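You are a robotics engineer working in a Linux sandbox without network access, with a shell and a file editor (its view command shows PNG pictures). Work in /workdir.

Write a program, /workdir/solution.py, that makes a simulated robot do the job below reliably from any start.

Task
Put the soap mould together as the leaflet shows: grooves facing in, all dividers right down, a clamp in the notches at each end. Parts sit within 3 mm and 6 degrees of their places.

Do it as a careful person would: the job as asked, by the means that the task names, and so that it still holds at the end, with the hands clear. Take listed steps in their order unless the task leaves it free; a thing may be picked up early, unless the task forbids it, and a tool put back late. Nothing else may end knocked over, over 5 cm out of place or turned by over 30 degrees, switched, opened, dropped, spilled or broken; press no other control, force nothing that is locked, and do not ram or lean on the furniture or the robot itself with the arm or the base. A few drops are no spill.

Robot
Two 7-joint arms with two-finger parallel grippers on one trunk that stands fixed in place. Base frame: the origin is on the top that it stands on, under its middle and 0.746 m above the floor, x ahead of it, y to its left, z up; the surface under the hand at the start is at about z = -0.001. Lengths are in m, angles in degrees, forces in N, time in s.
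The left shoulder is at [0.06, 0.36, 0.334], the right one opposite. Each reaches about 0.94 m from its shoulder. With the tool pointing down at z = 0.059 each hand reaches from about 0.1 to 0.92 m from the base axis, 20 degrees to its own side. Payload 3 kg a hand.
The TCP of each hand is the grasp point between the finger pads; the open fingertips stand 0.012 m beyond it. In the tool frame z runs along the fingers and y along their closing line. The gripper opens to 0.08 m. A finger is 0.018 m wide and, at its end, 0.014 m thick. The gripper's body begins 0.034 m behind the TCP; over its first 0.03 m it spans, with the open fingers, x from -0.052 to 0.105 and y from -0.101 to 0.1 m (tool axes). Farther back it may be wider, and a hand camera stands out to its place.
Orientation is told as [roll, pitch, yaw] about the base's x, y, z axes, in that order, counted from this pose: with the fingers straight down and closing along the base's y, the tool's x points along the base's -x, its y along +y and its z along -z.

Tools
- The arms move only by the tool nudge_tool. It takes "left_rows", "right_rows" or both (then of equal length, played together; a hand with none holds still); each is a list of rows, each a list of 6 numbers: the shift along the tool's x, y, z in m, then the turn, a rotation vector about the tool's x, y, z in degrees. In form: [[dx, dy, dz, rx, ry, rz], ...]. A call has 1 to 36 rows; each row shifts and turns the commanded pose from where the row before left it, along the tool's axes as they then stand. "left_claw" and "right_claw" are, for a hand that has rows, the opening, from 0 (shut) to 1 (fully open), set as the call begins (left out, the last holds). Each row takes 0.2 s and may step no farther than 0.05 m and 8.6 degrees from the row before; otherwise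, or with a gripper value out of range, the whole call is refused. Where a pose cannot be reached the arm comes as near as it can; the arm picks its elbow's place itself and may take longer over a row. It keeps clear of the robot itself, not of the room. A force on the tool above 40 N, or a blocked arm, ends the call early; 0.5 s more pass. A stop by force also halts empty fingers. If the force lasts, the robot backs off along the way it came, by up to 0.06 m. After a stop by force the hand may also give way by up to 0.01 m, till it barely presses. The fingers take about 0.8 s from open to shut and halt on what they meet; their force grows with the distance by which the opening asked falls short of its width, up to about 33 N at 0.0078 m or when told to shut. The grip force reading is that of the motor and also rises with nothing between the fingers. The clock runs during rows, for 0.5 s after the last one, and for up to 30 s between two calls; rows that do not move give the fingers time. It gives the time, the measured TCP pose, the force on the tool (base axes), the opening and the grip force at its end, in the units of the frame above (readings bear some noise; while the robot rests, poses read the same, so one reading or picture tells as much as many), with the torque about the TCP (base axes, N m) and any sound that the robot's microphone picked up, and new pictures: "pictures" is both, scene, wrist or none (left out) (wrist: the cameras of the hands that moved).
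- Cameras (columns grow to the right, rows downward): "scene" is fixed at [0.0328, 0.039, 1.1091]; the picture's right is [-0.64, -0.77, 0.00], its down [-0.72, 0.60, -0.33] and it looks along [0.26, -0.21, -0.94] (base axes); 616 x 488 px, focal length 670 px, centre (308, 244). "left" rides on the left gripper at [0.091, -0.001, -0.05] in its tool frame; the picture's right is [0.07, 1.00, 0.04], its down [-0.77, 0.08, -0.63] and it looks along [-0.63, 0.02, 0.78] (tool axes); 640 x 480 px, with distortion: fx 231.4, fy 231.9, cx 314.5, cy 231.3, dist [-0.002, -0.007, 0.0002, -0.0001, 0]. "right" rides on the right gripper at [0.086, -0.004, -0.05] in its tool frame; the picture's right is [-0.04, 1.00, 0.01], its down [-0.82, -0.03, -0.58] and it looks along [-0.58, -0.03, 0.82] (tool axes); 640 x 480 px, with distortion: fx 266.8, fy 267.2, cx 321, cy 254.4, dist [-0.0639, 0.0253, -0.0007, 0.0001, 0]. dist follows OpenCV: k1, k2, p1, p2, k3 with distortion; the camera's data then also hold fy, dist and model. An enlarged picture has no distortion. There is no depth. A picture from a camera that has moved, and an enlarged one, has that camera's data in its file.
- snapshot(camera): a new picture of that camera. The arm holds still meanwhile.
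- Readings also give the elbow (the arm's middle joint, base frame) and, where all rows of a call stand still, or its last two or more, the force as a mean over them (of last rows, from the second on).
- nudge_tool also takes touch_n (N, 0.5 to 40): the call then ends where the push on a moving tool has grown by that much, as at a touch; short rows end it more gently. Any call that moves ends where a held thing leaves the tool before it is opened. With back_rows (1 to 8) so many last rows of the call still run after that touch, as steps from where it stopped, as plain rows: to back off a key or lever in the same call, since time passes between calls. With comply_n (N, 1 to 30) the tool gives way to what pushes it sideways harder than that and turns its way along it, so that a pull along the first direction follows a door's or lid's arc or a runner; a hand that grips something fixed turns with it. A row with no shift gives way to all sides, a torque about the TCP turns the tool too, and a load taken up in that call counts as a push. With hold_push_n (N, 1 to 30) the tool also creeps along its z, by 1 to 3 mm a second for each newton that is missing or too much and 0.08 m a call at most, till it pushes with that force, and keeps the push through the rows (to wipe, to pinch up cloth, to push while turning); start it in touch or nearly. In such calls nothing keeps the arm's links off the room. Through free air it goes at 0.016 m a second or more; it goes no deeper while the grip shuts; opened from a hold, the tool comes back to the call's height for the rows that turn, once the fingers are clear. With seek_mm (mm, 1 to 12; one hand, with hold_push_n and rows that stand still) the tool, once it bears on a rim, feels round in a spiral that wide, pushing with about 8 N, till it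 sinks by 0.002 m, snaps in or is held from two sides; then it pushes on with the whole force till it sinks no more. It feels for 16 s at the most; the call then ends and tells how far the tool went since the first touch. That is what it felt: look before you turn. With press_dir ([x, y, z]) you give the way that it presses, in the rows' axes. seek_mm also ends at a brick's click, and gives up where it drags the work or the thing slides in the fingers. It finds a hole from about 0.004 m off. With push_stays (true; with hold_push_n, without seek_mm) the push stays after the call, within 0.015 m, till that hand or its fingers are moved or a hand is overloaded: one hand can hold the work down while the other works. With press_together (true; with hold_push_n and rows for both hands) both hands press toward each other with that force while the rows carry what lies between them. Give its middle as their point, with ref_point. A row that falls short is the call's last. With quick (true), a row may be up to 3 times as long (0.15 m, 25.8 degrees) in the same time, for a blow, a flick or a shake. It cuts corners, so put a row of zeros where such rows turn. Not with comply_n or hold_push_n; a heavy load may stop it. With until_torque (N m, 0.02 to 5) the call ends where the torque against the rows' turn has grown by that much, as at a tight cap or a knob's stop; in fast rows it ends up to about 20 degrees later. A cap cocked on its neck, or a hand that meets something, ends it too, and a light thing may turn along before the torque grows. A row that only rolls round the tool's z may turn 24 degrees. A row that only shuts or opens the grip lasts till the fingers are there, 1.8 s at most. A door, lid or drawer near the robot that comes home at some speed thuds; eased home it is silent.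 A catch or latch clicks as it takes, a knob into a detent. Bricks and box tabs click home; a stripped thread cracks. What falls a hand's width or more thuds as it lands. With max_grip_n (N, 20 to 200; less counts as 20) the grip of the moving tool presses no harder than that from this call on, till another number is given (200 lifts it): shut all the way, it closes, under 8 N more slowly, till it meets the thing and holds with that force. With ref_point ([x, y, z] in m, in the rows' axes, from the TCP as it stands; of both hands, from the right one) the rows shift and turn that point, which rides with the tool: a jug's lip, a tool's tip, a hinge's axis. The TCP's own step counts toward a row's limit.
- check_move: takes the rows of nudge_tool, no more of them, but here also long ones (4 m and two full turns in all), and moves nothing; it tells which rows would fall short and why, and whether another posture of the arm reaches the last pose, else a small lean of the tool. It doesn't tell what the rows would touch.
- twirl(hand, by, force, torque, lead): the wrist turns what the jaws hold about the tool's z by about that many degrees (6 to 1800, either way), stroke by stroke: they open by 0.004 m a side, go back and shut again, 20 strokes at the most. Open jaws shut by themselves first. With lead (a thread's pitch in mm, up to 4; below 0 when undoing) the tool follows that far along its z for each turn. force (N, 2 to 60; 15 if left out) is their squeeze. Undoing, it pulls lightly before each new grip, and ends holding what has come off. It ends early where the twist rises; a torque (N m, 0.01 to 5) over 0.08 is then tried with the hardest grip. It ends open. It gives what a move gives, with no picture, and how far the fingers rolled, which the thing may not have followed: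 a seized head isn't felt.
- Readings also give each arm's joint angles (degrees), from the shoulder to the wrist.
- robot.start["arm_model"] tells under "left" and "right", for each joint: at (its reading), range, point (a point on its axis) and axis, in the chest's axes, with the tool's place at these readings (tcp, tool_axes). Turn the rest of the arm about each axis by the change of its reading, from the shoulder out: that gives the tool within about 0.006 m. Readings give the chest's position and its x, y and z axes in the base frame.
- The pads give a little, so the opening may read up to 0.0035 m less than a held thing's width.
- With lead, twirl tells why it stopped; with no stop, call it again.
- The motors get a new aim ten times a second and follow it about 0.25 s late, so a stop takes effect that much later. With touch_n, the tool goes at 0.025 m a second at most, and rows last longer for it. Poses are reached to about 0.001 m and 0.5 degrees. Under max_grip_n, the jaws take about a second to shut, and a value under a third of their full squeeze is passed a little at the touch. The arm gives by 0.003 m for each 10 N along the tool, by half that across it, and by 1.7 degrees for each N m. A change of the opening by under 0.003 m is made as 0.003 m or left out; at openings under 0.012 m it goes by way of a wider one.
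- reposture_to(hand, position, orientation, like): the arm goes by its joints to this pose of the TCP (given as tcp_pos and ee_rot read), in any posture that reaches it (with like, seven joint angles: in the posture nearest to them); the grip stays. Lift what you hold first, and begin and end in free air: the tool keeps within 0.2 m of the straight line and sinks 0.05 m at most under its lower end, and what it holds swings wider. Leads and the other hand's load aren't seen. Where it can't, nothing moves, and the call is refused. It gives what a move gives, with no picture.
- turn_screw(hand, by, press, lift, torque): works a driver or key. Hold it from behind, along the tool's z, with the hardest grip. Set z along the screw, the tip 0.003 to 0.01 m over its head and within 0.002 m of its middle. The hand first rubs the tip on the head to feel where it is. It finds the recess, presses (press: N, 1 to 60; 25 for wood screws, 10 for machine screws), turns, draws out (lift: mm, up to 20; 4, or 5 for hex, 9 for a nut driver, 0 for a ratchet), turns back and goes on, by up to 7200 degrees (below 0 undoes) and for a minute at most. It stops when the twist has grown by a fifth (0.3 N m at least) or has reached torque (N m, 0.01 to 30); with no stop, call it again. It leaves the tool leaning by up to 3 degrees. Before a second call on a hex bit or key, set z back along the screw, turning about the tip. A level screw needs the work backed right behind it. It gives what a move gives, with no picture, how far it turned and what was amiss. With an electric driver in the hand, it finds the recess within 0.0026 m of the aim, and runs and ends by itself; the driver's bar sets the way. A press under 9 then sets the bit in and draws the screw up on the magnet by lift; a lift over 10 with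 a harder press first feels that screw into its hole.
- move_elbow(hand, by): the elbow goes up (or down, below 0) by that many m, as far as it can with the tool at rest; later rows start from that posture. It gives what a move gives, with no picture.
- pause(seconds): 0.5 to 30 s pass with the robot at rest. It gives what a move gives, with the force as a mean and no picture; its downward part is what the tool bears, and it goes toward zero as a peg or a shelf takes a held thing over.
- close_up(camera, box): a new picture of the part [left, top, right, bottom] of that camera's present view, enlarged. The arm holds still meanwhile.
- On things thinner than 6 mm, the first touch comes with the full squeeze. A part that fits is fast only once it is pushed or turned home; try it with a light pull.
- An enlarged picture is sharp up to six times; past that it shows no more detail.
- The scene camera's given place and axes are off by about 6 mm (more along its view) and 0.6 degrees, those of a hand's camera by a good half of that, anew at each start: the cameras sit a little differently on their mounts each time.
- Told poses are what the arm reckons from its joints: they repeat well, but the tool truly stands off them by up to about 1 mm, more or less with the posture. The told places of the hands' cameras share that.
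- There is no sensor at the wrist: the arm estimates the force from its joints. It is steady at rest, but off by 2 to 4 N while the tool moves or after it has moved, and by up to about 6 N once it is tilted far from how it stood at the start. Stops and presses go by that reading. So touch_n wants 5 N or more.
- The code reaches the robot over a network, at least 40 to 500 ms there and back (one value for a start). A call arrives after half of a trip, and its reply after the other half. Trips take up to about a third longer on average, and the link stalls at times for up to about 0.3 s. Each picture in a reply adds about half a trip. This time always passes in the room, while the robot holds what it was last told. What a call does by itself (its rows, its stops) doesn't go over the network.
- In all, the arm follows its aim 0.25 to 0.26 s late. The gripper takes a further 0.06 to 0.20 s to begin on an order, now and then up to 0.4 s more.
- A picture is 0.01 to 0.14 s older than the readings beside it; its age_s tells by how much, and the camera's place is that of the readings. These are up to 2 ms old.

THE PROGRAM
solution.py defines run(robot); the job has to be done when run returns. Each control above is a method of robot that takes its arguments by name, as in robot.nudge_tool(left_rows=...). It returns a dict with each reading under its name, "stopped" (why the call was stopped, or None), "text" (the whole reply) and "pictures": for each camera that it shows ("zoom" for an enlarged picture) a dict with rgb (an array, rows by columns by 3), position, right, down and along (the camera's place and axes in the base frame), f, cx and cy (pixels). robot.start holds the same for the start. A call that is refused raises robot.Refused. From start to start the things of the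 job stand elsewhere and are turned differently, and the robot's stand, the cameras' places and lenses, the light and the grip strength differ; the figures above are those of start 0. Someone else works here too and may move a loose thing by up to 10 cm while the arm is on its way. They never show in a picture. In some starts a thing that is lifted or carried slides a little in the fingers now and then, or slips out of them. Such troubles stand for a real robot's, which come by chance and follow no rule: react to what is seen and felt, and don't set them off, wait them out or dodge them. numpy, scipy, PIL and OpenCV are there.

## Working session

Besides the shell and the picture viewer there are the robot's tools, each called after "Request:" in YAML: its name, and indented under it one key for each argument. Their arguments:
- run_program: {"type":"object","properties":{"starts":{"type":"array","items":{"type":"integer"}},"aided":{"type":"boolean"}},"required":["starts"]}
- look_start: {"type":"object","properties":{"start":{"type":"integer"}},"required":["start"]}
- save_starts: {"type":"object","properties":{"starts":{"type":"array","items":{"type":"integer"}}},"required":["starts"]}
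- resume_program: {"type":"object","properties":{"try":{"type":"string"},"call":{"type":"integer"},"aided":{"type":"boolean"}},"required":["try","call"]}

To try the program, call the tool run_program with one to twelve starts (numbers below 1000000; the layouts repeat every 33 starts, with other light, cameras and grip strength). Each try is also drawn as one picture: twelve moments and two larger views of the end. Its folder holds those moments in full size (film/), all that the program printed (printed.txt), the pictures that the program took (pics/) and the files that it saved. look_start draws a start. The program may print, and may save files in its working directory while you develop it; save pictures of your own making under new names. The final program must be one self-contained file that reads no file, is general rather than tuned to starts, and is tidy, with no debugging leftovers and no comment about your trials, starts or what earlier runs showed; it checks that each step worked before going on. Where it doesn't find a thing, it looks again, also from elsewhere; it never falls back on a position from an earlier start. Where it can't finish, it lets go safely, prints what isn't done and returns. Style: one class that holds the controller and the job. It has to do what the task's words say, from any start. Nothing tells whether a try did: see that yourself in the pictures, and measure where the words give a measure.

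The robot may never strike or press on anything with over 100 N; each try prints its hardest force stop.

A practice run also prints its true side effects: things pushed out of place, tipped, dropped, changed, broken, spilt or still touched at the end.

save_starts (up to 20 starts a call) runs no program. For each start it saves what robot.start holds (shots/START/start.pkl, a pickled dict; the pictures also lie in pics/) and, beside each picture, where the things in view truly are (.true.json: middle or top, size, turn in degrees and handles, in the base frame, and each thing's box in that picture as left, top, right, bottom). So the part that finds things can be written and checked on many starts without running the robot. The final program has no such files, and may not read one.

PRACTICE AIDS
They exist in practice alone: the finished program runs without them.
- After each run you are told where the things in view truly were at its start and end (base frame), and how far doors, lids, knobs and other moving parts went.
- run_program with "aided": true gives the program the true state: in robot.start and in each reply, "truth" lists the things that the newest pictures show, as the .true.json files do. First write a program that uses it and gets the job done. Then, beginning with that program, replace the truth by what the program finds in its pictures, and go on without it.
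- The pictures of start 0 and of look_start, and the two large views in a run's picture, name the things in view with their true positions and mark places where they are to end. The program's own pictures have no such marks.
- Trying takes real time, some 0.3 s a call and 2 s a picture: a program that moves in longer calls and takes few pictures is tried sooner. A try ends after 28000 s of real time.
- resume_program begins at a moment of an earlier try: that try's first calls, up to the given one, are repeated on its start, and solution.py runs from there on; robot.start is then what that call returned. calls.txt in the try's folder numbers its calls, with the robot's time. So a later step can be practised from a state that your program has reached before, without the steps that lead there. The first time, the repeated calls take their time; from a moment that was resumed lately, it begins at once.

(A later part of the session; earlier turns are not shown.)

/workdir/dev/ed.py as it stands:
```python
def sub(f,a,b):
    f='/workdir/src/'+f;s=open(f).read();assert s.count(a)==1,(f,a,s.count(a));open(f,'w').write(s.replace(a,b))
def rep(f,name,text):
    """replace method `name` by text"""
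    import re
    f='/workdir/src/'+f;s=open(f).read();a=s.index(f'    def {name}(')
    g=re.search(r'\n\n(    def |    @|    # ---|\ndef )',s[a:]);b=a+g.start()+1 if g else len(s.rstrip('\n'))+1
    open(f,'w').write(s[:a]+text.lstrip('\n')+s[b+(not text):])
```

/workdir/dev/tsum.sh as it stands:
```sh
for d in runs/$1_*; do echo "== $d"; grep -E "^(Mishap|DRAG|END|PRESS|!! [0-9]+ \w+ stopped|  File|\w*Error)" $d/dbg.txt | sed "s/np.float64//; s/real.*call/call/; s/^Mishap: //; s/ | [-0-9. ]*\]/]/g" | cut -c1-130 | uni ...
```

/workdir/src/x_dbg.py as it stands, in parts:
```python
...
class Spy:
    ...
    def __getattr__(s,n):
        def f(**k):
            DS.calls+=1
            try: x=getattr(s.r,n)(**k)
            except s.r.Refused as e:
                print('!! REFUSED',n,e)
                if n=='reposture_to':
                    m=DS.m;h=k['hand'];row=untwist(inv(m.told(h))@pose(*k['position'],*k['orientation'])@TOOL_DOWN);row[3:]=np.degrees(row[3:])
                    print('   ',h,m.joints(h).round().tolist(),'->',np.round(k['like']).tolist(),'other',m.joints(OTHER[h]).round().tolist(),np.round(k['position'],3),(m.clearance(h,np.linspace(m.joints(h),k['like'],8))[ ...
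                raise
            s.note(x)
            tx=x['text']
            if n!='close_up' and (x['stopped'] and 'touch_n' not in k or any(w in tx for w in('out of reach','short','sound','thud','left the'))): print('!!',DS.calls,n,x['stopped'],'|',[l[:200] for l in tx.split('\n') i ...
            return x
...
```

```bash
cd /workdir && grep -vE "^   m |^over|^IN|^DOWN|choose|update|real.*[0-9]$^|width" runs/053_start178/dbg.txt | cut -c1-170 | head -50
```

```text
DRAG end wall ('left', np.float64(10.7), '[205.6 -266.5 50.2 | -17.2 -14.8 -97.4]', '[-17.8 24.1 -0.0 | -0.0 0.0 0.0]') real 702 cpu 17 call 39
  touch [-1.8 0.0 -3.8 | -0.1 0.1 0.0] [-1.  -2.   0.9] stopped in row 18 (left hand): the force on the tool changed by as much as was asked; the commanded pose now lies 
  short [-1.0 -0.2 5.0 | -0.1 0.1 0.0] [-1.3 -0.4 -0.5]
Mishap: no hand could take the end wall as it lay
    real 723 cpu 17 call 45
found end wall 0.58 0.76 217.0 err[-0.7 -0.4 -0.2 | 0.3 0.2 0.2]
FETCH end wall left 34.4 clock 982.9 real 785 cpu 28 call 81
grasp 5 left end wall 0.88 34.5 [0.4 0.1 0.3 | 1.1 0.0 -0.0]
  grip [0.0 0.0 21.3 | 0.0 -32.0 0.0] 0 short [0.4 -0.9 -26.0 | -0.3 0.2 0.0]
Mishap: the fingers missed the end wall
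    real 798 cpu 28 call 87
FETCH end wall left 32.7 clock 1094.2 real 870 cpu 38 call 131
grasp 8 left end wall 0.85 41.5 [0.3 0.2 0.0 | -0.3 -0.0 0.1]
  grip [-35.0 0.0 14.0 | 0.0 -20.0 0.0] 0 short [-0.6 0.8 -29.9 | -0.2 0.1 0.0]
Mishap: the fingers missed the end wall
    real 886 cpu 39 call 137
FETCH end wall left 40.7 clock 1194.2 real 953 cpu 46 call 179
grasp 11 left end wall 0.82 46.5 [0.3 0.2 -0.1 | -0.2 -0.0 -0.0]
  grip [18.4 0.0 21.0 | -31.3 -0.0 177.3] 0 short [-0.7 -0.5 -23.5 | 0.2 0.1 -0.1]
Mishap: the fingers missed the end wall
    real 967 cpu 46 call 185
DRAG end wall None real 1090 cpu 110 call 229
FETCH end wall left 44.2 clock 1295.1 real 1090 cpu 110 call 229
grasp 14 left end wall 0.85 44.0 [-0.1 0.0 0.3 | 0.3 0.0 -0.3]
  grip [-35.0 0.0 14.0 | 0.0 -20.0 0.0] 0 short [-1.6 1.2 -29.9 | -0.4 0.1 -0.1]
Mishap: the fingers missed the end wall
    real 1122 cpu 110 call 236
DRAG end wall ('left', np.float64(6.5), '[263.6 -273.4 50.8 | -14.4 16.4 81.4]', '[4.0 29.7 0.0 | -0.0 0.0 -0.0]') real 1194 cpu 124 call 279
  touch [2.7 -0.7 -5.7 | 0.1 0.1 -0.1] [-1.9  0.6  1.2] stopped in row 16 (left hand): the force on the tool changed by as much as was asked; the commanded pose now lies 
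  short [3.0 -0.6 11.0 | 0.1 0.1 0.0] [-1.2 -0.6  0.2]
Mishap: no hand could take the end wall as it lay
    real 1211 cpu 124 call 284
found end wall 0.68 0.77 223.5 err[-0.7 -0.2 -0.1 | 0.6 0.1 0.1]
FETCH end wall left 43.3 clock 1524.8 real 1270 cpu 133 call 321
grasp 19 left end wall 0.87 28.5 [0.5 0.3 0.1 | -0.2 0.0 0.1]
  grip [0.0 0.0 21.3 | 0.0 -32.0 0.0] 0 short [-0.2 0.3 -26.1 | -0.1 0.0 0.1]
Mishap: the fingers missed the end wall
    real 1286 cpu 133 call 328
FETCH end wall left 47.0 clock 1622.9 real 1347 cpu 140 call 368
grasp 22 left end wall 0.86 44.0 [0.2 0.1 0.3 | 0.3 0.1 -0.2]
  grip [-18.4 0.0 21.0 | 0.0 -20.0 0.0] 0 short [0.2 -0.1 -23.2 | -0.2 -0.1 -0.0]
Mishap: the fingers missed the end wall
    real 1361 cpu 141 call 374
FETCH end wall left 51.9 clock 1712.4 real 1424 cpu 150 call 408
grasp 25 left end wall 0.84 36.5 [0.5 -0.4 0.2 | -0.6 0.0 -0.1]
  grip [18.4 0.0 21.3 | -49.6 -0.0 173.0] 0 short [0.4 0.4 -26.1 | 0.5 -0.1 -0.1]
Mishap: the fingers missed the end wall
    real 1442 cpu 150 call 415
DRAG end wall ('left', np.float64(7.5), '[234.0 -265.3 50.9 | -0.0 -0.0 -97.6]', '[-29.7 4.0 0.0 | 0.0 0.0 0.0]') real 1514 cpu 163 call 454
  touch [-0.8 0.2 -1.3 | -0.1 -0.2 -0.0] [-1.6  1.7  1.8] stopped in row 20 (left hand): the force on the tool changed by as much as was asked; the commanded pose now lie
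```

```bash
cd /workdir && grep -vE "^   m |^over|^IN|^DOWN|choose|update|real.*[0-9]^$|width" runs/053_start178/dbg.txt | cut -c1-170 | tail -n +50
```

```text
  touch [-0.8 0.2 -1.3 | -0.1 -0.2 -0.0] [-1.6  1.7  1.8] stopped in row 20 (left hand): the force on the tool changed by as much as was asked; the commanded pose now lie
  short [-0.6 0.6 -1.2 | -0.0 -0.2 -0.0] [ 0.9 -1.   5.1]
Mishap: no hand could take the end wall as it lay
    real 1536 cpu 163 call 460
base None; leaflet None; cross divider None; end wall [0.8 -0.8 -0.6 | -0.2 0.1 0.1]; long wall [-0.2 -0.5 -0.5 | -0.0 -0.0 0.1]; cross divider None; cross divider None; 
PRESS end wall right [-0.0005 -0.0007] real 1543 cpu 163 call 463
pressed None
END real 1552 cpu 163 call 469
```

```bash
cd /workdir && python - <<'E'
exec(open('dev/ed.py').read())
sub('x_dbg.py',"x['stopped'] and 'touch_n' not in k or","x['stopped'] and ('touch_n' not in k or 'left_claw' in k or 'right_claw' in k) or")
E
./mk.sh && echo "DS.save=False;MOST_MISHAPS=15" >> solution.py; df -h /workdir | tail -1
```

```text
1794 solution.py
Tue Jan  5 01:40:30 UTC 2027
/dev/vda        252G   14G   68G  17% /
```

Request:
run_program:
  starts: [206,209,216,221,228,236]
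  aided: true

```text
start 206: the program ran to its end; ended at 922 s after 633 calls; force stops 0; side effects: none; picture: runs/054_start206/film.png
truly, at the start (base frame, m): soap mould base middle [0.292, -0.068, 0.013], turned -93.0 degrees; long wall middle [0.327, 0.238, 0.027], turned 87.0 degrees; end wall middle [0.274, -0.25, 0.024], turned -3.0 degrees; mould clamp middle [0.194, -0.453, 0.011], turned -83.0 degrees; long wall middle [0.277, 0.24, 0.027], turned -93.0 degrees; end wall middle [0.272, -0.29, 0.024], turned 177.0 degrees; mould clamp middle [0.235, -0.536, 0.006], turned -82.0 degrees; long divider middle [0.382, 0.225, 0.028], turned -93.0 degrees; cross divider middle [0.27, -0.327, 0.028], turned -3.0 degrees; cross divider middle [0.269, -0.362, 0.028], turned -3.0 degrees; cross divider middle [0.267, -0.398, 0.028], turned -3.0 degrees; mould leaflet middle [0.544, -0.08, 0.124], turned -93.0 degrees; carboy pump middle [0.918, -0.162, 0.254], slid to -0.0 (shut 0.0, open 0.03); mould parts board middle [0.312, -0.069, 0.003], turned -93.0 degrees; lantern button middle [0.806, -0.669, 0.156], slid to -0.0 (shut 0.0, open 0.005); rechargeable lantern middle [0.847, -0.636, 0.22], turned -51.0 degrees
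truly, at the end (base frame, m): soap mould base middle [0.292, -0.068, 0.013], turned -93.0 degrees; long wall middle [0.359, -0.071, 0.039], turned 87.0 degrees; end wall middle [0.287, -0.164, 0.043], turned -3.0 degrees; mould clamp middle [0.297, 0.05, 0.056], turned -93.0 degrees; long wall middle [0.226, -0.064, 0.039], turned -93.0 degrees; end wall middle [0.296, 0.029, 0.043], turned 177.0 degrees; mould clamp middle [0.287, -0.184, 0.056], turned -93.0 degrees; long divider middle [0.292, -0.068, 0.048], turned -93.0 degrees; cross divider middle [0.292, -0.068, 0.048], turned -3.0 degrees; cross divider middle [0.29, -0.114, 0.048], turned -3.0 degrees; cross divider middle [0.294, -0.021, 0.048], turned -3.0 degrees
truly, parts that move: carboy pump slides from 0 (shut) to 30 (open) mm: -0 at the start, -0 to -0 on the way, -0 at the end; lantern button slides from 0 (shut) to 5 (open) mm: -0 at the start, -0 to -0 on the way, -0 at the end

start 209: the program ran to its end; ended at 816 s after 602 calls; force stops 0; side effects: none; picture: runs/054_start209/film.png
truly, at the start (base frame, m): soap mould base middle [0.3, 0.127, 0.017], turned -97.0 degrees; long wall middle [0.353, 0.44, 0.032], turned 83.0 degrees; end wall middle [0.262, -0.04, 0.028], turned -7.0 degrees; mould clamp middle [0.223, -0.228, 0.021], turned 93.0 degrees; long wall middle [0.304, 0.446, 0.032], turned -97.0 degrees; end wall middle [0.258, -0.079, 0.028], turned 173.0 degrees; mould clamp middle [0.235, -0.283, 0.021], turned 81.0 degrees; long divider middle [0.407, 0.423, 0.032], turned -97.0 degrees; cross divider middle [0.253, -0.116, 0.032], turned -7.0 degrees; cross divider middle [0.249, -0.151, 0.032], turned -7.0 degrees; cross divider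 middle [0.244, -0.186, 0.032], turned -7.0 degrees; rechargeable lantern middle [0.813, -0.448, 0.223], turned -117.0 degrees; mould leaflet middle [0.544, 0.108, 0.129], turned -97.0 degrees; carboy pump middle [0.922, -0.007, 0.258], slid to -0.0 (shut 0.0, open 0.03)
truly, at the end (base frame, m): soap mould base middle [0.3, 0.127, 0.017], turned -97.0 degrees; long wall middle [0.366, 0.118, 0.043], turned 83.0 degrees; end wall middle [0.288, 0.031, 0.047], turned -7.0 degrees; mould clamp middle [0.285, 0.011, 0.06], turned -97.0 degrees; long wall middle [0.234, 0.135, 0.043], turned -97.0 degrees; end wall middle [0.312, 0.222, 0.047], turned 173.0 degrees; mould clamp middle [0.314, 0.241, 0.06], turned 83.0 degrees; long divider middle [0.3, 0.126, 0.052], turned 83.0 degrees; cross divider middle [0.306, 0.172, 0.052], turned -7.0 degrees; cross divider middle [0.3, 0.126, 0.052], turned 172.0 degrees; cross divider middle [0.294, 0.08, 0.052], turned -8.0 degrees; emergency lamp crank middle [0.743, -0.683, 0.183], turned to 0.0 degrees (shut 0.0, open 360.0)
truly, parts that move: carboy pump slides from 0 (shut) to 30 (open) mm: -0 at the start, -0 to -0 on the way, -0 at the end; emergency lamp crank turns from 0 (shut) to 360 (open) degrees: 0 at the start, 0 to 0 on the way, 0 at the end

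start 216: the program ran to its end; ended at 812 s after 560 calls; force stops 0; side effects: none; picture: runs/054_start216/film.png
truly, at the start (base frame, m): soap mould base middle [0.262, -0.075, 0.014], turned -91.0 degrees; long wall middle [0.278, 0.239, 0.028], turned 89.0 degrees; end wall middle [0.241, -0.241, 0.024], turned 0.0 degrees; mould clamp middle [0.259, -0.429, 0.018], turned 101.0 degrees; long wall middle [0.229, 0.239, 0.028], turned -91.0 degrees; end wall middle [0.24, -0.28, 0.024], turned 179.0 degrees; mould clamp middle [0.236, -0.537, 0.012], turned -151.0 degrees; long divider middle [0.333, 0.228, 0.029], turned -91.0 degrees; cross divider middle [0.24, -0.316, 0.029], turned -1.0 degrees; cross divider middle [0.239, -0.351, 0.029], turned -1.0 degrees; cross divider middle [0.239, -0.386, 0.029], turned -1.0 degrees; mould leaflet middle [0.505, -0.066, 0.126], turned -91.0 degrees; carboy pump middle [0.892, -0.113, 0.255], slid to -0.0 (shut 0.0, open 0.03); mould parts board middle [0.273, -0.062, 0.005], turned -91.0 degrees
truly, at the end (base frame, m): soap mould base middle [0.262, -0.075, 0.014], turned -91.0 degrees; long wall middle [0.196, -0.073, 0.04], turned -91.0 degrees; end wall middle [0.26, -0.17, 0.044], turned -2.0 degrees; mould clamp middle [0.259, -0.19, 0.057], turned 88.0 degrees; long wall middle [0.327, -0.077, 0.04], turned 89.0 degrees; end wall middle [0.264, 0.019, 0.044], turned 178.0 degrees; mould clamp middle [0.264, 0.04, 0.057], turned -92.0 degrees; long divider middle [0.263, -0.075, 0.049], turned -91.0 degrees; cross divider middle [0.262, -0.075, 0.049], turned 178.0 degrees; cross divider middle [0.261, -0.121, 0.049], turned 178.0 degrees; cross divider middle [0.263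, -0.029, 0.049], turned -2.0 degrees
truly, parts that move: carboy pump slides from 0 (shut) to 30 (open) mm: -0 at the start, -0 to -0 on the way, -0 at the end; lantern button slides from 0 (shut) to 5 (open) mm: -0 at the start, -0 to -0 on the way, -0 at the end

start 221: the program ran to its end; ended at 690 s after 554 calls; force stops 0; side effects: none; picture: runs/054_start221/film.png
truly, at the start (base frame, m): soap mould base middle [0.283, -0.068, 0.014], turned -92.0 degrees; long wall middle [0.289, 0.236, 0.028], turned 97.0 degrees; end wall middle [0.316, -0.232, 0.024], turned 7.0 degrees; mould clamp middle [0.358, -0.436, 0.018], turned -111.0 degrees; long wall middle [0.242, 0.231, 0.028], turned -83.0 degrees; end wall middle [0.321, -0.269, 0.024], turned -173.0 degrees; mould clamp middle [0.281, -0.484, 0.013], turned 100.0 degrees; long divider middle [0.343, 0.233, 0.029], turned -83.0 degrees; cross divider middle [0.325, -0.304, 0.029], turned 7.0 degrees; cross divider middle [0.329, -0.338, 0.029], turned 7.0 degrees; cross divider middle [0.333, -0.372, 0.029], turned 7.0 degrees; mould leaflet middle [0.553, -0.027, 0.127], turned -83.0 degrees; mould parts board middle [0.323, -0.055, 0.005], turned -83.0 degrees; carboy pump middle [0.938, -0.03, 0.256], slid to -0.0 (shut 0.0, open 0.03)
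truly, at the end (base frame, m): soap mould base middle [0.283, -0.068, 0.014], turned -92.0 degrees; long wall middle [0.347, -0.07, 0.04], turned 88.0 degrees; end wall middle [0.281, -0.16, 0.043], turned -2.0 degrees; mould clamp middle [0.287, 0.044, 0.056], turned -92.0 degrees; long wall middle [0.22, -0.065, 0.04], turned -92.0 degrees; end wall middle [0.287, 0.025, 0.043], turned 178.0 degrees; mould clamp middle [0.279, -0.179, 0.056], turned 88.0 degrees; long divider middle [0.284, -0.068, 0.048], turned -92.0 degrees; cross divider middle [0.284, -0.068, 0.048], turned 178.0 degrees; cross divider middle [0.282, -0.112, 0.048], turned -2.0 degrees; cross divider middle [0.285, -0.023, 0.048], turned 178.0 degrees
truly, parts that move: carboy pump slides from 0 (shut) to 30 (open) mm: -0 at the start, -0 to -0 on the way, -0 at the end

start 228: the program ran to its end; ended at 795 s after 635 calls; force stops 0; side effects: none; picture: runs/054_start228/film.png
truly, at the start (base frame, m): soap mould base middle [0.305, 0.04, 0.011], turned -83.0 degrees; long wall middle [0.287, 0.35, 0.026], turned 104.0 degrees; end wall middle [0.3, -0.125, 0.022], turned 6.0 degrees; mould clamp middle [0.322, -0.321, 0.015], turned 85.0 degrees; long wall middle [0.232, 0.341, 0.026], turned -84.0 degrees; end wall middle [0.304, -0.162, 0.022], turned -174.0 degrees; mould clamp middle [0.339, -0.419, 0.01], turned -168.0 degrees; long divider middle [0.327, 0.332, 0.026], turned -79.0 degrees; cross divider middle [0.307, -0.197, 0.026], turned 6.0 degrees; cross divider middle [0.311, -0.231, 0.026], turned 6.0 degrees; cross divider middle [0.314, -0.265, 0.026], turned 6.0 degrees; mould leaflet middle [0.54, 0.077, 0.124], turned -84.0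 degrees; carboy pump middle [0.927, 0.083, 0.253], slid to -0.0 (shut 0.0, open 0.03); lantern button middle [0.889, -0.509, 0.155], slid to -0.0 (shut 0.0, open 0.005); mould parts board middle [0.31, 0.053, 0.002], turned -84.0 degrees
truly, at the end (base frame, m): soap mould base middle [0.303, 0.048, 0.011], turned -83.0 degrees; long wall middle [0.24, 0.041, 0.037], turned -83.0 degrees; end wall middle [0.293, 0.141, 0.041], turned -173.0 degrees; mould clamp middle [0.316, -0.063, 0.053], turned 97.0 degrees; long wall middle [0.367, 0.056, 0.037], turned 97.0 degrees; end wall middle [0.315, -0.044, 0.041], turned 7.0 degrees; mould clamp middle [0.291, 0.16, 0.053], turned -83.0 degrees; long divider middle [0.303, 0.048, 0.045], turned 97.0 degrees; cross divider middle [0.304, 0.049, 0.045], turned 7.0 degrees; cross divider middle [0.298, 0.093, 0.045], turned 7.0 degrees; cross divider middle [0.309, 0.004, 0.045], turned -173.0 degrees
truly, parts that move: carboy pump slides from 0 (shut) to 30 (open) mm: -0 at the start, -0 to -0 on the way, -0 at the end; lantern button slides from 0 (shut) to 5 (open) mm: -0 at the start, -0 to -0 on the way, -0 at the end; emergency lamp crank turns from 0 (shut) to 360 (open) degrees: 0 at the start, 0 to 0 on the way, 0 at the end

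start 236: the program ran to its end; ended at 698 s after 569 calls; force stops 0; side effects: none; picture: runs/054_start236/film.png
truly, at the start (base frame, m): soap mould base middle [0.305, -0.091, 0.013], turned -6.0 degrees; long wall middle [0.284, 0.179, 0.029], turned 103.0 degrees; end wall middle [0.36, -0.292, 0.025], turned 13.0 degrees; mould clamp middle [0.346, -0.505, 0.013], turned 97.0 degrees; long wall middle [0.237, 0.168, 0.029], turned -77.0 degrees; end wall middle [0.368, -0.33, 0.025], turned -167.0 degrees; mould clamp middle [0.406, -0.609, 0.007], turned -102.0 degrees; long divider middle [0.339, 0.182, 0.03], turned -77.0 degrees; cross divider middle [0.376, -0.365, 0.03], turned 13.0 degrees; cross divider middle [0.384, -0.399, 0.03], turned 13.0 degrees; cross divider middle [0.391, -0.432, 0.03], turned 13.0 degrees; mould leaflet middle [0.575, -0.061, 0.127], turned -77.0 degrees; mould parts board middle [0.349, -0.112, 0.005], turned -77.0 degrees
truly, at the end (base frame, m): soap mould base middle [0.305, -0.09, 0.013], turned -6.0 degrees; long wall middle [0.312, -0.026, 0.039], turned 174.0 degrees; end wall middle [0.398, -0.099, 0.044], turned 84.0 degrees; mould clamp middle [0.418, -0.102, 0.057], turned 174.0 degrees; long wall middle [0.297, -0.155, 0.039], turned -6.0 degrees; end wall middle [0.212, -0.08, 0.042], turned -96.0 degrees; mould clamp middle [0.191, -0.079, 0.054], turned 174.0 degrees; long divider middle [0.305, -0.09, 0.048], turned 174.0 degrees; cross divider middle [0.304, -0.09, 0.048], turned 84.0 degrees; cross divider middle [0.26, -0.085, 0.047], turned 84.0 degrees; cross divider middle [0.35, -0.094, 0.048], turned -96.0 degrees
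```

```bash
cd /workdir && bash dev/tsum.sh 054; ./mk.sh final && python dev/arity.py && cp solution.py dev/solution_v6.py && cp -r src dev/src_v6 && cat dev/chk.py && cat src/c_see.py src/d_fit.py | grep -v '#DBG'
```

```text
== runs/054_start206
!! 494 nudge_tool stopped in row 2 (right hand): the arm was blocked (arm near the robot's body); the commanded pose is now the me;      2 the right hand doesn't get to the clamp;END call 633 OK [1.6 0.3];
== runs/054_start209
!! 432 nudge_tool stopped in row 5 (left hand): the held thing left the tool; the commanded pose is now the measured one | ['stopp;the clamp has slipped out of the fingers;END call 602 OK [1.7 0.7];
== runs/054_start216
END call 560 OK [1.  0.7];
== runs/054_start221
END call 554 OK [1.5 0.1];
== runs/054_start228
END call 635 OK [1.9 0. ];
== runs/054_start236
END call 569 OK [1.2 1. ];
1697 solution.py
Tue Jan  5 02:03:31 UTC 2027
undefined set()
long [] leftovers []
"""stdin: start; then x y z yaw (mm, deg) of base, lw, ew, clamp, lw, ew, clamp, ld, cd, cd, cd"""
import sys,numpy as np
K='lw ew c lw ew c ld cd cd cd'.split()
S={'lw':[(0,-67.5,27,0),(0,67.5,27,180)],'ew':[(-97.5,0,31,-90),(97.5,0,31,90)],'c':[(-118,0,44,0),(118,0,44,0)],'ld':[(0,0,36,0)],'cd':[(x,0,36,90) for x in(-47.5,0,47.5)]}
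for l in sys.stdin:
    n,*v=l.split();v=np.array(v,float).reshape(11,4);a=np.radians(v[0,3]);R=np.array([[np.cos(a),-np.sin(a),0],[np.sin(a),np.cos(a),0],[0,0,1]])
    P=(v[1:,:3]-v[0,:3])@R;G=np.array([min(S[k],key=lambda s:np.linalg.norm(p-.96*np.array(s[:3]))) for k,p in zip(K,P)])
    s=(P*G[:,:3]).sum()/(G[:,:3]**2).sum();per=np.array([360 if 'w' in k else 180 for k in K]);A=abs((v[1:,3]-v[0,3]-G[:,3]+per/2)%per-per/2)
    print(n,'seats',len({(k,*g) for k,g in zip(K,G)}),'worst mm %.1f deg %.0f'%(np.linalg.norm(P-s*G[:,:3],axis=1).max(),A.max()))
    # ---------------------------------------------------------------- looking

    @staticmethod
    def camera_of(picture):
        axes = np.array([picture["right"], picture["down"], picture["along"]]).T
        return frame(picture["position"], Rotation.from_matrix(axes).as_matrix())

    def shoot(self, hand, boxes):
        """Enlarged pictures of parts of a hand camera's view."""
        shots = [self.robot.close_up(camera=hand, box=[int(x) for x in box])["pictures"]["zoom"] for box in boxes]
        self.note_tool(hand, self.camera_of(shots[-1]) @ inv(self.told_mount[hand]))
        hands = [(where(self.tool[each]), self.opening(each)) for each in HANDS]
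        return [Record(rgb=np.ascontiguousarray(shot["rgb"]), focal=shot["f"], hand=hand, tool=self.tool[hand],
                       centre=np.array([shot["cx"], shot["cy"]]) - 0.5, hands=hands) for shot in shots]

    def sweep(self, hand, shift=0.0):
        """Pictures of the hand's half of the table, from above everything that stands on it."""
        pictures = []
        for x, y in zip((0.3, 0.47, 0.36, 0.52, 0.28, 0.43, 0.25, 0.49), np.linspace(0.56, -0.07, 8) + shift):
            joints = self.posture(hand, pose(x, y * SIDE[hand], 0.33, pitch=150 * (x - 0.33)) @ TOOL_DOWN)
            if joints is not None and self.try_travel(hand, joints):
                pictures += self.shoot(hand, [(0, 0, 380, 285), (260, 0, 640, 285)])
        return pictures

    def corners(self, thing):
        return carry(where(thing), grid((-1, 1), (-1, 1), (-1, 1)) * self.shapes[thing.kind].half)

    def box_around(self, hand, points, pad):
        """The part of a hand camera's view that shows points and some room around them."""
        lens = self.lens[hand]
        local = carry(inv(where(self.tool[hand]) @ self.mount[hand].local), points)
        local = (local[:, None] + grid((-pad, pad), (-pad, pad), [0])).reshape(-1, 3)
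        rays = (local / np.maximum(local[:, 2:], 0.01)).clip((-1.6, -1.2, 1), (1.6, 1.2, 1))
        matrix = np.array([[lens["f"], 0, lens["cx"]], [0, lens.get("fy", lens["f"]), lens["cy"]], [0, 0, 1]])
        pixels = cv2.projectPoints(rays, np.zeros(3), np.zeros(3), matrix, lens.get("dist"))[0][:, 0]
        size = np.array(lens["rgb"].shape[1::-1])
        low, high = pixels.min(0).clip(0, size), pixels.max(0).clip(0, size)
        half = size / 2 * max(((high - low) / size).max(), 0.18)
        middle = ((low + high) / 2).clip(half, size - half)
        return np.r_[middle - half, middle + half]

    def take_vantage(self, hand, points, azimuth, elevation, distance, beside=None, blind=0.5):
        """Brings a camera to where it sees points, as near as may be to a wished bearing and distance from them.

        With beside (postures of the other arm) that arm stays at work, and the opposite bearing is as good.
        Blind is the share of the points that may be hidden.
        """
        centre, views = points.mean(0), []
        mount = self.mount[hand].local
        working = [] if beside is None else [(where(self.tool[OTHER[hand]]), self.opening(OTHER[hand]))]
        blockers = [thing for thing in self.things if thing.kind == "leaflet"]
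        for _ in range(700):
            around, up, back, swing, dip = self.random.normal(size=5) * (40, 12, 0.05, 15, 10)
            bearing = azimuth + around + 180 * self.random.integers(1 + len(working))
            height = np.clip(elevation + up, 20, 88)
            eye = centre + pose(pitch=-height, yaw=bearing)[:3, 0] * (distance + abs(back))
            tool = pose(pitch=height - 62 + dip, yaw=bearing + 180 + swing) @ TOOL_DOWN
            tool[:3, 3] = eye - (tool @ mount)[:3, 3]
            cost = (around / 35) ** 2 + (up / 12) ** 2 + abs(back) / 0.04 + (swing / 40) ** 2 + (dip / 25) ** 2
            views.append((cost, tool))
        views.sort(key=lambda view: view[0])
        other = self.resting(OTHER[hand]) if beside is None else beside
        for room in ((0.025, 0.04), (0.045, 0.09), (0.06, 0.13)):
            best = None
            for cost, tool in views:
                if best and cost > best[0]:
                    break
                local = carry(inv(tool @ mount), points)
                unseen = self.hidden(points, (tool @ mount)[:3, 3], working + [(tool, FULL_OPENING)], blockers)
                unseen = np.mean(unseen | (abs(local[:, :2]) > local[:, 2:] * (1, 0.75)).any(1))
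                cost += 20 * unseen
                if unseen <= blind and (best is None or cost < best[0]):
                    joints = self.posture(hand, tool, other=other, room=room)
                    if joints is not None:
                        best = cost, joints
            if best is None or self.try_travel(hand, best[1], beside is None):
                return best is not None
        return False

    # ---------------------------------------------------------------- fitting things to pictures

    def camera(self, picture):
        return where(picture.tool) @ self.mount[picture.hand].local

    def project(self, picture, places, points):
        """Columns, rows and depths of a thing's points for each of its poses, and which lie in the picture."""
        relative = np.moveaxis(inv(self.camera(picture)) @ places, -2, 0)[:3].astype(points.dtype)
        x, y, depth = relative[..., :3] @ points.T + relative[..., 3:]
        zoom = picture.focal / np.maximum(depth, 1e-3)
        column, row = x * zoom + float(picture.centre[0]), y * zoom + float(picture.centre[1])
        height, width, _ = picture.rgb.shape
        return column, row, depth, (column > 3) & (column < width - 4) & (row > 3) & (row < height - 4) & (depth > 0.02)

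    def hidden(self, points, eye, hands, things):
        """Which points are behind a thing or a hand, seen from the eye."""
        covered = np.zeros(len(points), bool)
        for thing in things:
            shape = self.shapes[thing.kind]
            covered |= crosses(points, eye, where(thing), shape.low, shape.high)
        for tool, opening in hands:
            inner = opening / MM / 2
            boxes = [((-24, -104, -140), (24, 104, -35)), ((-55, -55, -290), (55, 55, -110))]
            for near, far, back, front in ((0, 16, -12, 11), (0, 23, -26, -12), (6, 28, -40, -26)):
                boxes += [((-11, inner + near, back), (11, inner + far, front)),
                          ((-11, -inner - far, back), (11, -inner - near, front))]
            for low, high in np.array(boxes) * MM:
                covered |= crosses(points, eye, tool, low[None], high[None])
        return covered

    def trace(self, picture, thing, columns, covariance):
        """For each visible piece of a thing's edges: how it moves with the unknowns, and the edges seen near it."""
        shape, place, camera = self.shapes[thing.kind], where(thing), self.camera(picture)
        sight = carry(inv(place), camera[:3, 3]) - shape.middle
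        a, b = (sight * shape.face1).sum(1), (sight * shape.face2).sum(1)
        outline = (a > 0) != (b > 0)
        bulge = unit(np.where(outline[:, None], abs(b)[:, None] * shape.face1 + abs(a)[:, None] * shape.face2,
                              shape.face1 + shape.face2))
        outward = shape.face1 + shape.face2
        middle = shape.middle + np.where(shape.convex, BEVEL, -BEVEL)[:, None] * MM * (bulge - outward)
        column, row, depth, inside = (each.reshape(2, -1) for each in
                                      self.project(picture, place, np.r_[middle - shape.arm, middle + shape.arm]))
        ends = np.dstack([column, row])
        seen = np.flatnonzero(inside.all(0) & (norm(ends[1] - ends[0], axis=1) > 2) & (depth[0] < 0.6)
                              & np.where(shape.convex, (a > 0) | (b > 0), (a > 0) & (b > 0)))
        if len(seen):
            probes = np.vstack([(shape.middle + 0.0002 * outward + end * shape.arm)[seen] for end in (-0.8, 0.8)])
            others = [other for other in self.things if other is not thing]
            covered = self.hidden(carry(place, probes), camera[:3, 3], picture.hands, others + [thing])
            seen = seen[~covered.reshape(2, -1).any(0)]
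        if not len(seen):
            return None
        ends, pixel = ends[:, seen], depth[:, seen].mean(0) / picture.focal
        normal = unit(ends[1] - ends[0]) @ [[0, 1], [-1, 0]]
        points = carry(place, middle[seen])
        slope = np.c_[normal, -(normal * (ends.mean(0) - picture.centre)).sum(1) / picture.focal]
        pixel = pixel / norm(slope, axis=1)
        across = unit(slope) @ camera[:3, :3].T
        rows = np.zeros((len(seen), len(covariance)))
        rows[:, 0] = (across * (points - place[:3, 3])).sum(1)
        movers = [(node, where(node), 1) for node in lineage(thing)]
        movers += [(picture.tool, where(picture.tool), -1), (self.mount[picture.hand], camera, -1)]
        for node, axes, sign in movers:
            if node.key in columns:
                lever = np.cross(points - axes[:3, 3], across)
                rows[:, columns[node.key]] += sign * np.c_[across @ axes[:3, :3], lever @ axes[:3, :3]]

        doubt = np.sqrt(abs((rows @ covariance * rows).sum(1)))
        span = np.minimum((3 * doubt + 0.001) / pixel + 3, 120)
        steps = np.arange(-int(span.max()), int(span.max()) + 1)
        lattice = np.linspace(ends[0], ends[1], 10, axis=1)[:, :, None] + normal[:, None, None] * steps[:, None]
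        profile = cv2.remap(picture.rgb, lattice.reshape(-1, len(steps), 2).astype(np.float32), None, cv2.INTER_LINEAR,
                            borderMode=cv2.BORDER_REPLICATE).reshape(len(seen), 10, len(steps), 3).mean(1)
        change = norm(gaussian_filter1d(profile, 1.0, axis=1, order=1), axis=2)
        left, mid, right = change[:, :-2], change[:, 1:-1], change[:, 2:]
        is_peak = (mid >= left) & (mid > right) & (abs(steps[1:-1]) < span[:, None])
        contrast = mid / (profile[:, 1:-1].mean(2) + 25) * is_peak
        offset = steps[1:-1] + np.clip(0.5 * (left - right) / (left - 2 * mid + right - 1e-9), -1, 1)
        best = np.argsort(-contrast, axis=1)[:, :5]
        contrast = np.take_along_axis(contrast, best, 1)
        sharp = outline[seen] & ((outward[seen] @ place[2, :3] > -0.5) | (thing in self.held.values()))
        return Record(rows=rows, peaks=np.take_along_axis(offset, best, 1) * pixel[:, None], piece=seen,
                      strength=contrast ** 2 / (contrast ** 2 + 0.06 ** 2), weight=np.where(sharp, 1, 0.5),
                      blur=np.hypot(0.6 * pixel, np.where(sharp, 0.2, 0.4) * MM))

    @staticmethod
    def pool(traces):
        traces = [vars(trace) for trace in traces if trace]
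        return traces and Record(**{key: np.asfortranarray(np.concatenate([trace[key] for trace in traces]))
                                    for key in traces[0]})

    @staticmethod
    def agreement(trace, shift, widen=1.0):
        """How well each edge found agrees with its piece, when that is shifted across the line of sight."""
        return trace.strength * np.exp(-0.5 * ((trace.peaks - shift[..., None]) / (widen * trace.blur[:, None])) ** 2)

    def settle(self, trace, rows, step, prior):
        """Robust least squares from a first guess, for unknowns of unit variance about the prior."""
        for widen in (2.5, 2, 1.5, 1.5, 1, 1):
            agreement = self.agreement(trace, rows @ step, widen)
            best = agreement.max(1)
            peaks = np.take_along_axis(trace.peaks, agreement.argmax(1)[:, None], 1)[:, 0]
            weighted = rows.T * (best / (best + 0.3) / trace.blur ** 2)
            information = weighted @ rows + np.eye(len(step))
            step = np.linalg.solve(information, weighted @ peaks + prior)
        score = trace.weight @ self.agreement(trace, rows @ step).max(1) - 0.5 * ((step - prior) ** 2).sum()
        return score, step, information

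    def match(self, trace, rows, count=160):
        """The step of the unknowns that fits most edges, from chains of edges paired at random."""
        sizes, basis = np.linalg.eigh(rows.T @ rows)
        basis = basis[:, ::-1][:, :int(np.clip((sizes > (1.5 * MM) ** 2).sum(), 3, 14))]
        reduced, each = rows @ basis, np.arange(count)
        steps, spread = np.zeros((count, basis.shape[1])), np.tile(np.eye(basis.shape[1]), (count, 1, 1))
        appeal = trace.weight * trace.strength[:, 0] + 1e-6
        for _ in range(basis.shape[1] + 10):
            picks = self.random.choice(len(rows), (count, 5), p=appeal / appeal.sum())
            pulls = reduced[picks] @ spread
            doubts = (pulls * reduced[picks]).sum(2)
            chosen = (doubts * self.random.random(doubts.shape)).argmax(1)
            pick, pull = picks[each, chosen], pulls[each, chosen]
            variance = doubts[each, chosen] + trace.blur[pick] ** 2
            miss = trace.peaks[pick] - (reduced[pick] * steps).sum(1)[:, None]
            odds = trace.strength[pick] * np.exp(-0.5 * miss ** 2 / variance[:, None])
            odds /= self.random.exponential(size=miss.shape)
            gain = pull * ((odds.max(1) > 0.05) / variance)[:, None]
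            steps += gain * miss[each, odds.argmax(1)][:, None]
            spread -= gain[:, :, None] * pull[:, None]
        scores = np.array([self.agreement(trace, reduced @ step, 2).max(1) @ trace.weight - step @ step / 2
                           for step in steps])
        zero = np.zeros(rows.shape[1])
        guesses = [zero] + [basis @ steps[i] for i in np.argsort(-scores)[:4]]
        return max((self.settle(trace, rows, guess, zero) for guess in guesses), key=lambda result: result[0])

    def fit(self, pictures, things, calibrate=False, cameras=True):
        """Moves things (and the cameras) to where their edges fit the pictures, and notes how well they do."""
        nodes = [node for thing in things for node in lineage(thing)]
        nodes += [picture.tool for picture in pictures] * cameras + list(self.mount.values()) * calibrate
        nodes = list({node.key: node for node in nodes}.values())
        columns = {node.key: slice(1 + 6 * i, 7 + 6 * i) for i, node in enumerate(nodes)}
        prior = np.concatenate([[0.015 if calibrate else 1e-7]] + [node.slack for node in nodes])
        covariance, total = np.diag(prior ** 2), np.zeros(len(prior))

        def advance(step):
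            total[:] += step
            for node in nodes:
                node.local = node.local @ twist(step[columns[node.key]])
            if calibrate:
                self.set_scale(self.scale * (1 + step[0]))

        def judge(thing, trace, step):
            """The edges across a thing count apart, as the long ones still fit when it has slid lengthwise."""
            support = trace.weight * self.agreement(trace, trace.rows @ step, 1.3).max(1)
            across = self.shapes[thing.kind].arm[trace.piece, 0] == 0
            thing.seen = trace.weight.sum()
            mean = support.sum() / thing.seen
            thing.quality = min(mean, 0.08 + (support[across].sum() + 3 * mean) / (trace.weight[across].sum() + 3))
            thing.evidence = support.sum() - 0.4 * thing.seen

        for thing in things:
            thing.seen = thing.quality = thing.evidence = 0
            trace = self.pool(self.trace(picture, thing, columns, covariance) for picture in pictures)
            if trace:
                root = np.linalg.cholesky(covariance)
                _, step, information = self.match(trace, trace.rows @ root)
                judge(thing, trace, root @ step)
                if thing.quality > 0.2:
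                    advance(root @ step)
                    covariance = root @ inv(information) @ root.T
        for _ in range(2):
            traces = [(thing, self.pool(self.trace(picture, thing, columns, covariance) for picture in pictures))
                      for thing in things if thing.quality > 0.2]
            joint = self.pool(trace for _, trace in traces)
            if joint:
                _, step, information = self.settle(joint, joint.rows * prior, 0 * prior, -total / prior)
                for thing, trace in traces:
                    if trace:
                        judge(thing, trace, step * prior)
                advance(step * prior)
                covariance = inv(information) * np.outer(prior, prior)

    def choose(self, pictures, things, places):
        """Fits things with the first of them at each of several poses, and keeps what the pictures bear out best."""
        start, results = [thing.local for thing in things], []
        for place in places:
            place_all(things, start)
            hang(things[0], things[0].parent, place)
            self.fit(pictures, things, cameras=False)
            results.append((sum(thing.evidence for thing in things), [thing.local for thing in things]))
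        place_all(things, max(results, key=lambda result: result[0])[1])
        self.fit(pictures, things, cameras=False)
```

```bash
cd /workdir && grep -v '#DBG' src/e_find.py
```

```text
    # ---------------------------------------------------------------- finding things

    @staticmethod
    def analyse(picture):
        """Adds a picture's line segments, its tint, and how much edge there is in each of eight directions."""
        if hasattr(picture, "segments"):
            return
        rgb = cv2.GaussianBlur(picture.rgb.astype(np.float32), (0, 0), 0.7)
        bright = rgb.mean(2)
        picture.tint = (rgb[..., 0] - rgb[..., 2]) / (rgb[..., 0] + rgb[..., 2] + 10)
        detector = cv2.createLineSegmentDetector(quant=1.5, sigma_scale=0.4)
        segments = []
        for channel in (90 * np.log(bright + 20) - 270, 160 * picture.tint + 110):
            found = detector.detect(channel.clip(0, 255).astype(np.uint8))[0]
            ends = np.zeros((0, 2, 2)) if found is None else found.reshape(-1, 2, 2)
            length = norm(ends[:, 1] - ends[:, 0], axis=1)
            segments.append(ends[np.argsort(-length)[:min(120, (length > 22).sum())]])
        picture.segments = np.vstack(segments)
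        dy, dx = np.gradient(rgb, axis=(0, 1))
        doubled = ((dx + 1j * dy) ** 2).sum(2) / (bright + 25) ** 2
        strength = (abs(doubled) / (abs(doubled) + 0.08 ** 2)).astype(np.float32)
        angle = np.angle(doubled).astype(np.float32)
        layers = [cv2.dilate(strength * (3 * np.cos(angle - i * np.pi / 4) - 1.8).clip(0, 1), None) for i in range(8)]
        picture.edginess = np.dstack([(255 * cv2.GaussianBlur(layer, (0, 0), 1)).astype(np.uint8) for layer in layers])

    def lines(self, pictures, tolerance):
        """Straight edges in space (pairs of end points) that pictures from three places or more agree on."""
        rays, eyes = [], []
        for picture in pictures:
            self.analyse(picture)
            camera, ends = self.camera(picture), (picture.segments - picture.centre) / picture.focal
            rays.append(np.dstack([ends, np.ones((len(ends), 2))]) @ camera[:3, :3].T)
            eyes.append(np.tile(camera[:3, 3], (len(ends), 1)))
        rays, eyes = unit(np.vstack(rays)), np.vstack(eyes)
        station = np.unique(eyes.round(3), axis=0, return_inverse=True)[1].ravel()
        planes, course = unit(np.cross(rays[:, 0], rays[:, 1])), unit(rays[:, 1] - rays[:, 0])
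        levels, half = (eyes * planes).sum(1), (rays[:, 1] * course).sum(1)

        def votes(mates, backing):
            firsts = np.flatnonzero(np.diff(station[mates], prepend=-1))
            return np.maximum.reduceat(backing, firsts, axis=-1).sum(-1)

        proposals = []
        for i, (ray, eye) in enumerate(zip(rays, eyes)):
            depth = (levels - planes @ eye) / (ray @ planes.T + 1e-12)
            height = eye[2] + depth * ray[:, 2:]
            mates = np.flatnonzero(((depth > 0.08) & (depth < 0.7) & (height > -0.02) & (height < 0.28)).all(0)
                                   & (abs(planes @ planes[i]) < 0.992))
            ends = eye + depth[:, mates, None] * ray[:, None]
            bearing = np.einsum("emk,mk->em", unit(ends - eyes[mates]), course[mates])
            low, high = bearing.min(0), bearing.max(0)
            shared = np.minimum(high, half[mates]) - np.maximum(low, -half[mates])
            shared /= np.maximum(high - low, 2 * half[mates])
            mates, ends, shared = mates[shared > 0.3], ends[:, shared > 0.3], shared[shared > 0.3]
            if len(mates) > 1:
                miss = abs(ends @ planes[mates].T - levels[mates]).max(0)
                backing = shared * np.maximum(0, 1 - (miss / tolerance) ** 2)
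                best = votes(mates, backing).argmax()
                proposals.append((votes(mates, backing[best]), i, ends[:, best].copy(), mates, backing[best].copy()))
        lines, free = [], np.ones(len(rays), bool)
        for _, i, ends, mates, backing in sorted(proposals, key=lambda proposal: -proposal[0]):
            if free[i] and votes(mates, backing * free[mates]) > 1.2:
                lines.append(ends)
                free[i] = free[mates[backing > 0.2]] = False
        return np.reshape(lines, (-1, 2, 3))

    def rate(self, kind, places, pictures, count):
        """A quick score from 0 to 1 for each of many poses of a thing, from its edges and its tint."""
        shape = self.shapes[kind]
        some = np.flatnonzero(shape.convex)
        some = some[np.linspace(0, len(some) - 1, min(count, len(some))).astype(int)]
        spots = np.r_[grid((-0.6, 0.6), [0], [0.4]), grid((-0.95, -0.25, 0.25, 0.95), [0], [0.9])] * shape.half
        middles, ends = shape.middle[some].astype(np.float32), (shape.middle + shape.arm)[some].astype(np.float32)
        sums = np.zeros((4, len(places)))
        for picture in pictures:
            chosen = np.flatnonzero(self.project(picture, places, middles[::8])[3].any(1))
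            near = places[chosen]
            eye = np.einsum("nji,nj->ni", near[:, :3, :3], self.camera(picture)[:3, 3] - near[:, :3, 3])
            a, b = (eye @ face[some].T > (shape.middle * face).sum(1)[some] for face in (shape.face1, shape.face2))
            x, y, _, inside = self.project(picture, near, middles)
            end_x, end_y, _, _ = self.project(picture, near, ends)
            layer = np.rint(np.arctan2(end_x - x, y - end_y) * 8 / np.pi).astype(int) & 7
            edginess = picture.edginess[np.rint(y * inside).astype(int), np.rint(x * inside).astype(int), layer]
            weight = inside * ((a != b) + 0.4 * (a & b))
            sums[:2, chosen] += (weight * edginess).sum(1) / 255, weight.sum(1)
            x, y, _, inside = self.project(picture, near, spots)
            tint = picture.tint[np.rint(y * inside).astype(int), np.rint(x * inside).astype(int)]
            sums[2:, chosen] += (inside & ((tint < TINT[kind][0]) | (tint > TINT[kind][1]))).sum(1), inside.sum(1)
        return sums[0] / (sums[1] + 0.3 * len(some)) * (1 - sums[2] / (sums[3] + 1))

    def guesses(self, kind, lines, pictures, upright):
        """Poses of a thing that lay one of its long edges along a line, the most likely first."""
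        half = self.shapes[kind].half
        rolls = {"leaflet": (-30, 30), "long divider": range(-12, 13, 4), "cross divider": range(-12, 13, 4),
                 "clamp": (0, 90, 180, 270)}.get(kind, (0,)) if upright else range(0, 360, 6)
        around = np.array([pose(roll=roll) @ frame(edge * half) @ pose(yaw=yaw) for roll in rolls
                           for edge in grid([0], (-1, 1), (-1, 1)) for yaw in (0, 180)[:1 + ("wall" in kind)]])
        places = [np.zeros((0, 4, 4))]
        for line in lines:
            length, course = norm(line[1] - line[0]), unit(line[1] - line[0])
            if min(0.5 * half[0], 0.05) < length < 2.2 * half[0] and abs(course[2]) < (0.12 if upright else 0.95):
                side = unit(np.cross([0, 0, 1], course))
                play = abs(half[0] - length / 2)
                slides = np.linspace(-play, play, int(play / 0.003) + 2)[:, None]
                along = frame(line.mean(0) + slides * course, np.c_[course, side, np.cross(course, side)])
                batch = (along[:, None] @ around).reshape(-1, 4, 4)
                foot = batch[:, 2, 3] - abs(batch[:, 2, :3]) @ half - self.table
                places.append(batch[(foot > -0.01) & (foot < (0.03 if upright else 0.1))])
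        return self.rank(kind, np.vstack(places), pictures)

    def rank(self, kind, places, pictures):
        """The best rated of many poses, leaving out those that are close to a better one."""
        some = pictures[::3] if len(places) > 30000 and len(pictures) > 3 else pictures
        for count, keep, views in ((16, 2000, some), (150, 400, pictures)):
            score = np.concatenate([self.rate(kind, batch, views, count)
                                    for batch in np.array_split(places, len(places) // 10000 + 1)])
            places = places[np.argsort(-score)[:keep]]
        tops = carry(places, grid([0], [0], (-1, 1)) * self.shapes[kind].half)
        same = norm(tops[:, None] - tops, axis=3).max(2) < 0.012
        return places[~np.tril(same, -1).any(1)]

    def overlap(self, thing, other):
        """The share of a thing that lies well inside another, taken as plain boxes."""
        spots = grid(np.linspace(-0.9, 0.9, 9), [0], (-0.55, 0, 0.55)) * self.shapes[thing.kind].half
        return np.mean(box_distance(carry(where(thing), spots), where(other), self.shapes[other.kind].half) < 0.001)

    def find(self, pictures, wanted, upright=True, tolerance=0.0015):
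        """Adds the wanted things (kind: count) that the pictures show to the known ones."""
        lines = self.lines(pictures, tolerance)
        for thing in self.things:
            distance = box_distance(lines, where(thing), self.shapes[thing.kind].half)
            lines = lines[distance.max(1) > 0.002]
        found = []
        for kind, count in wanted.items():
            seats = [where(self.base) @ seat.ways[0] for seat in self.free_seats(kind)]
            for place in [*self.guesses(kind, lines, pictures, upright)[:count + 5], *seats] if count else ():
                thing = link(place, kind=kind, slack=slack((4, 2, 2), (3, 1, 1)), seat=None,
                             failures=0, misses=0, presses=0)
                self.fit(pictures, [thing], cameras=False)
                thing.merit = min(thing.quality, 0.1 + self.rate(kind, thing.local[None], pictures, 150)[0])
                found.append(thing)
        wanted = dict(wanted)
        for thing in sorted(found, key=lambda thing: -thing.merit):
            if (wanted[thing.kind] and thing.merit > 0.3
                    and all(self.overlap(thing, other) < 0.25 for other in self.things)):
                turns = grid([0] if thing.kind == "end wall" else [0, 180], [0, 180] if "wall" in thing.kind else [0])
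                self.choose(pictures, [thing], [thing.local @ pose(roll=roll, yaw=yaw) for roll, yaw in turns])
                # An end wall looks the same upside down: take it to have turned as little as may be.
                if thing.kind == "end wall" and thing.local[:3, 0] @ self.lost_course + 1.5 * thing.local[2, 2] < 0:
                    thing.local = thing.local @ pose(pitch=180)
                if thing.quality > 0.5 and thing.seen > 60:
                    self.things.append(thing)
                    wanted[thing.kind] -= 1

    def missing(self):
        return {kind: count - sum(thing.kind == kind for thing in self.things) for kind, count in COUNT.items()}

    def find_large(self, kind, pictures, calibrate):
        """The base or the leaflet; each hand's pictures are searched alone, as the cameras may not agree yet."""
        guesses = []
        for hand in sorted({picture.hand for picture in pictures}):
            own = [picture for picture in pictures if picture.hand == hand]
            guesses.append(self.guesses(kind, self.lines(own, 0.003), own, True)[:3])
        mounts, scale, results = [self.mount[hand].local for hand in HANDS], self.scale, []

        def try_at(place):
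            for hand, mount in zip(HANDS, mounts):
                self.mount[hand].local = mount
            self.set_scale(scale)
            thing = link(place, kind=kind, slack=slack(4, 1), seat=None)
            self.fit(pictures, [thing], calibrate, cameras=False)
            return thing

        for place in np.vstack(guesses):
            thing = try_at(place)
            results.append((thing.quality * self.rate(kind, thing.local[None], pictures, 150)[0], thing.local))
        thing = try_at(max(results, key=lambda result: result[0])[1]) if results else None
        return thing if thing and thing.quality > 0.35 else None

    def survey(self):
        """Finds everything on the table, and measures the parts' scale and how the cameras sit."""
        self.table = 0.26
        for hand in HANDS:
            self.glide(hand, pose(z=max(0.0, 0.38 - self.told(hand)[2, 3])) @ self.told(hand), opening=FULL_OPENING)
        pictures = []
        for shift in (0, 0.04, -0.04):
            self.table = 0.26
            for hand in HANDS:
                self.retire(OTHER[hand])
                pictures += self.sweep(hand, shift)
            self.table = -0.005
            self.base = self.find_large("base", pictures, True)
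            leaflet = self.find_large("leaflet", pictures, False)
            if self.base and leaflet:
                break
        else:
            raise RuntimeError("the base or the leaflet is not to be seen")
        self.things = [self.base, leaflet]
        self.bench = pose(*leaflet.local[:2, 3], yaw=skew(heading(leaflet.local)))
        self.table = self.base.local[2, 3] - self.shapes["base"].half[2] - BOARD_THICKNESS
        self.find(pictures, self.missing())
        for hand in HANDS[::-1]:
            for azimuth, elevation in ((180, 45), (95, 45), (30, 75), (-100, 70)):
                if self.take_vantage(hand, self.corners(self.base), azimuth * SIDE[hand], elevation, 0.27):
                    pictures += self.shoot(hand, [self.box_around(hand, self.corners(self.base), 0.02)])
        for _ in range(2):
            self.fit(pictures, [thing for thing in self.things if thing is not leaflet], calibrate=True)
        for upright in (True, False):
            if any(self.missing().values()):
                self.find(pictures, self.missing(), upright)
        self.note_racks()

    def note_racks(self):
        """Notes how the racks run and where their pegs should be, going by the parts that stand in them."""
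        racked = [thing for thing in self.things if thing.kind in RACKED and thing.local[2, 2] > 0.95]
        headings = np.array([heading(thing.local) for thing in racked])
        self.rack_heading = min(headings, key=lambda angle: abs(skew(headings - angle)).sum(), default=0)
        for thing, end in itertools.product(racked, (-1, 1)):
            half = self.shapes[thing.kind].half
            self.snags.append((thing.local @ frame(half * (PEG_X * end, 0, -1)), (0.009, half[1] + 0.007, PEG_HEIGHT)))
```

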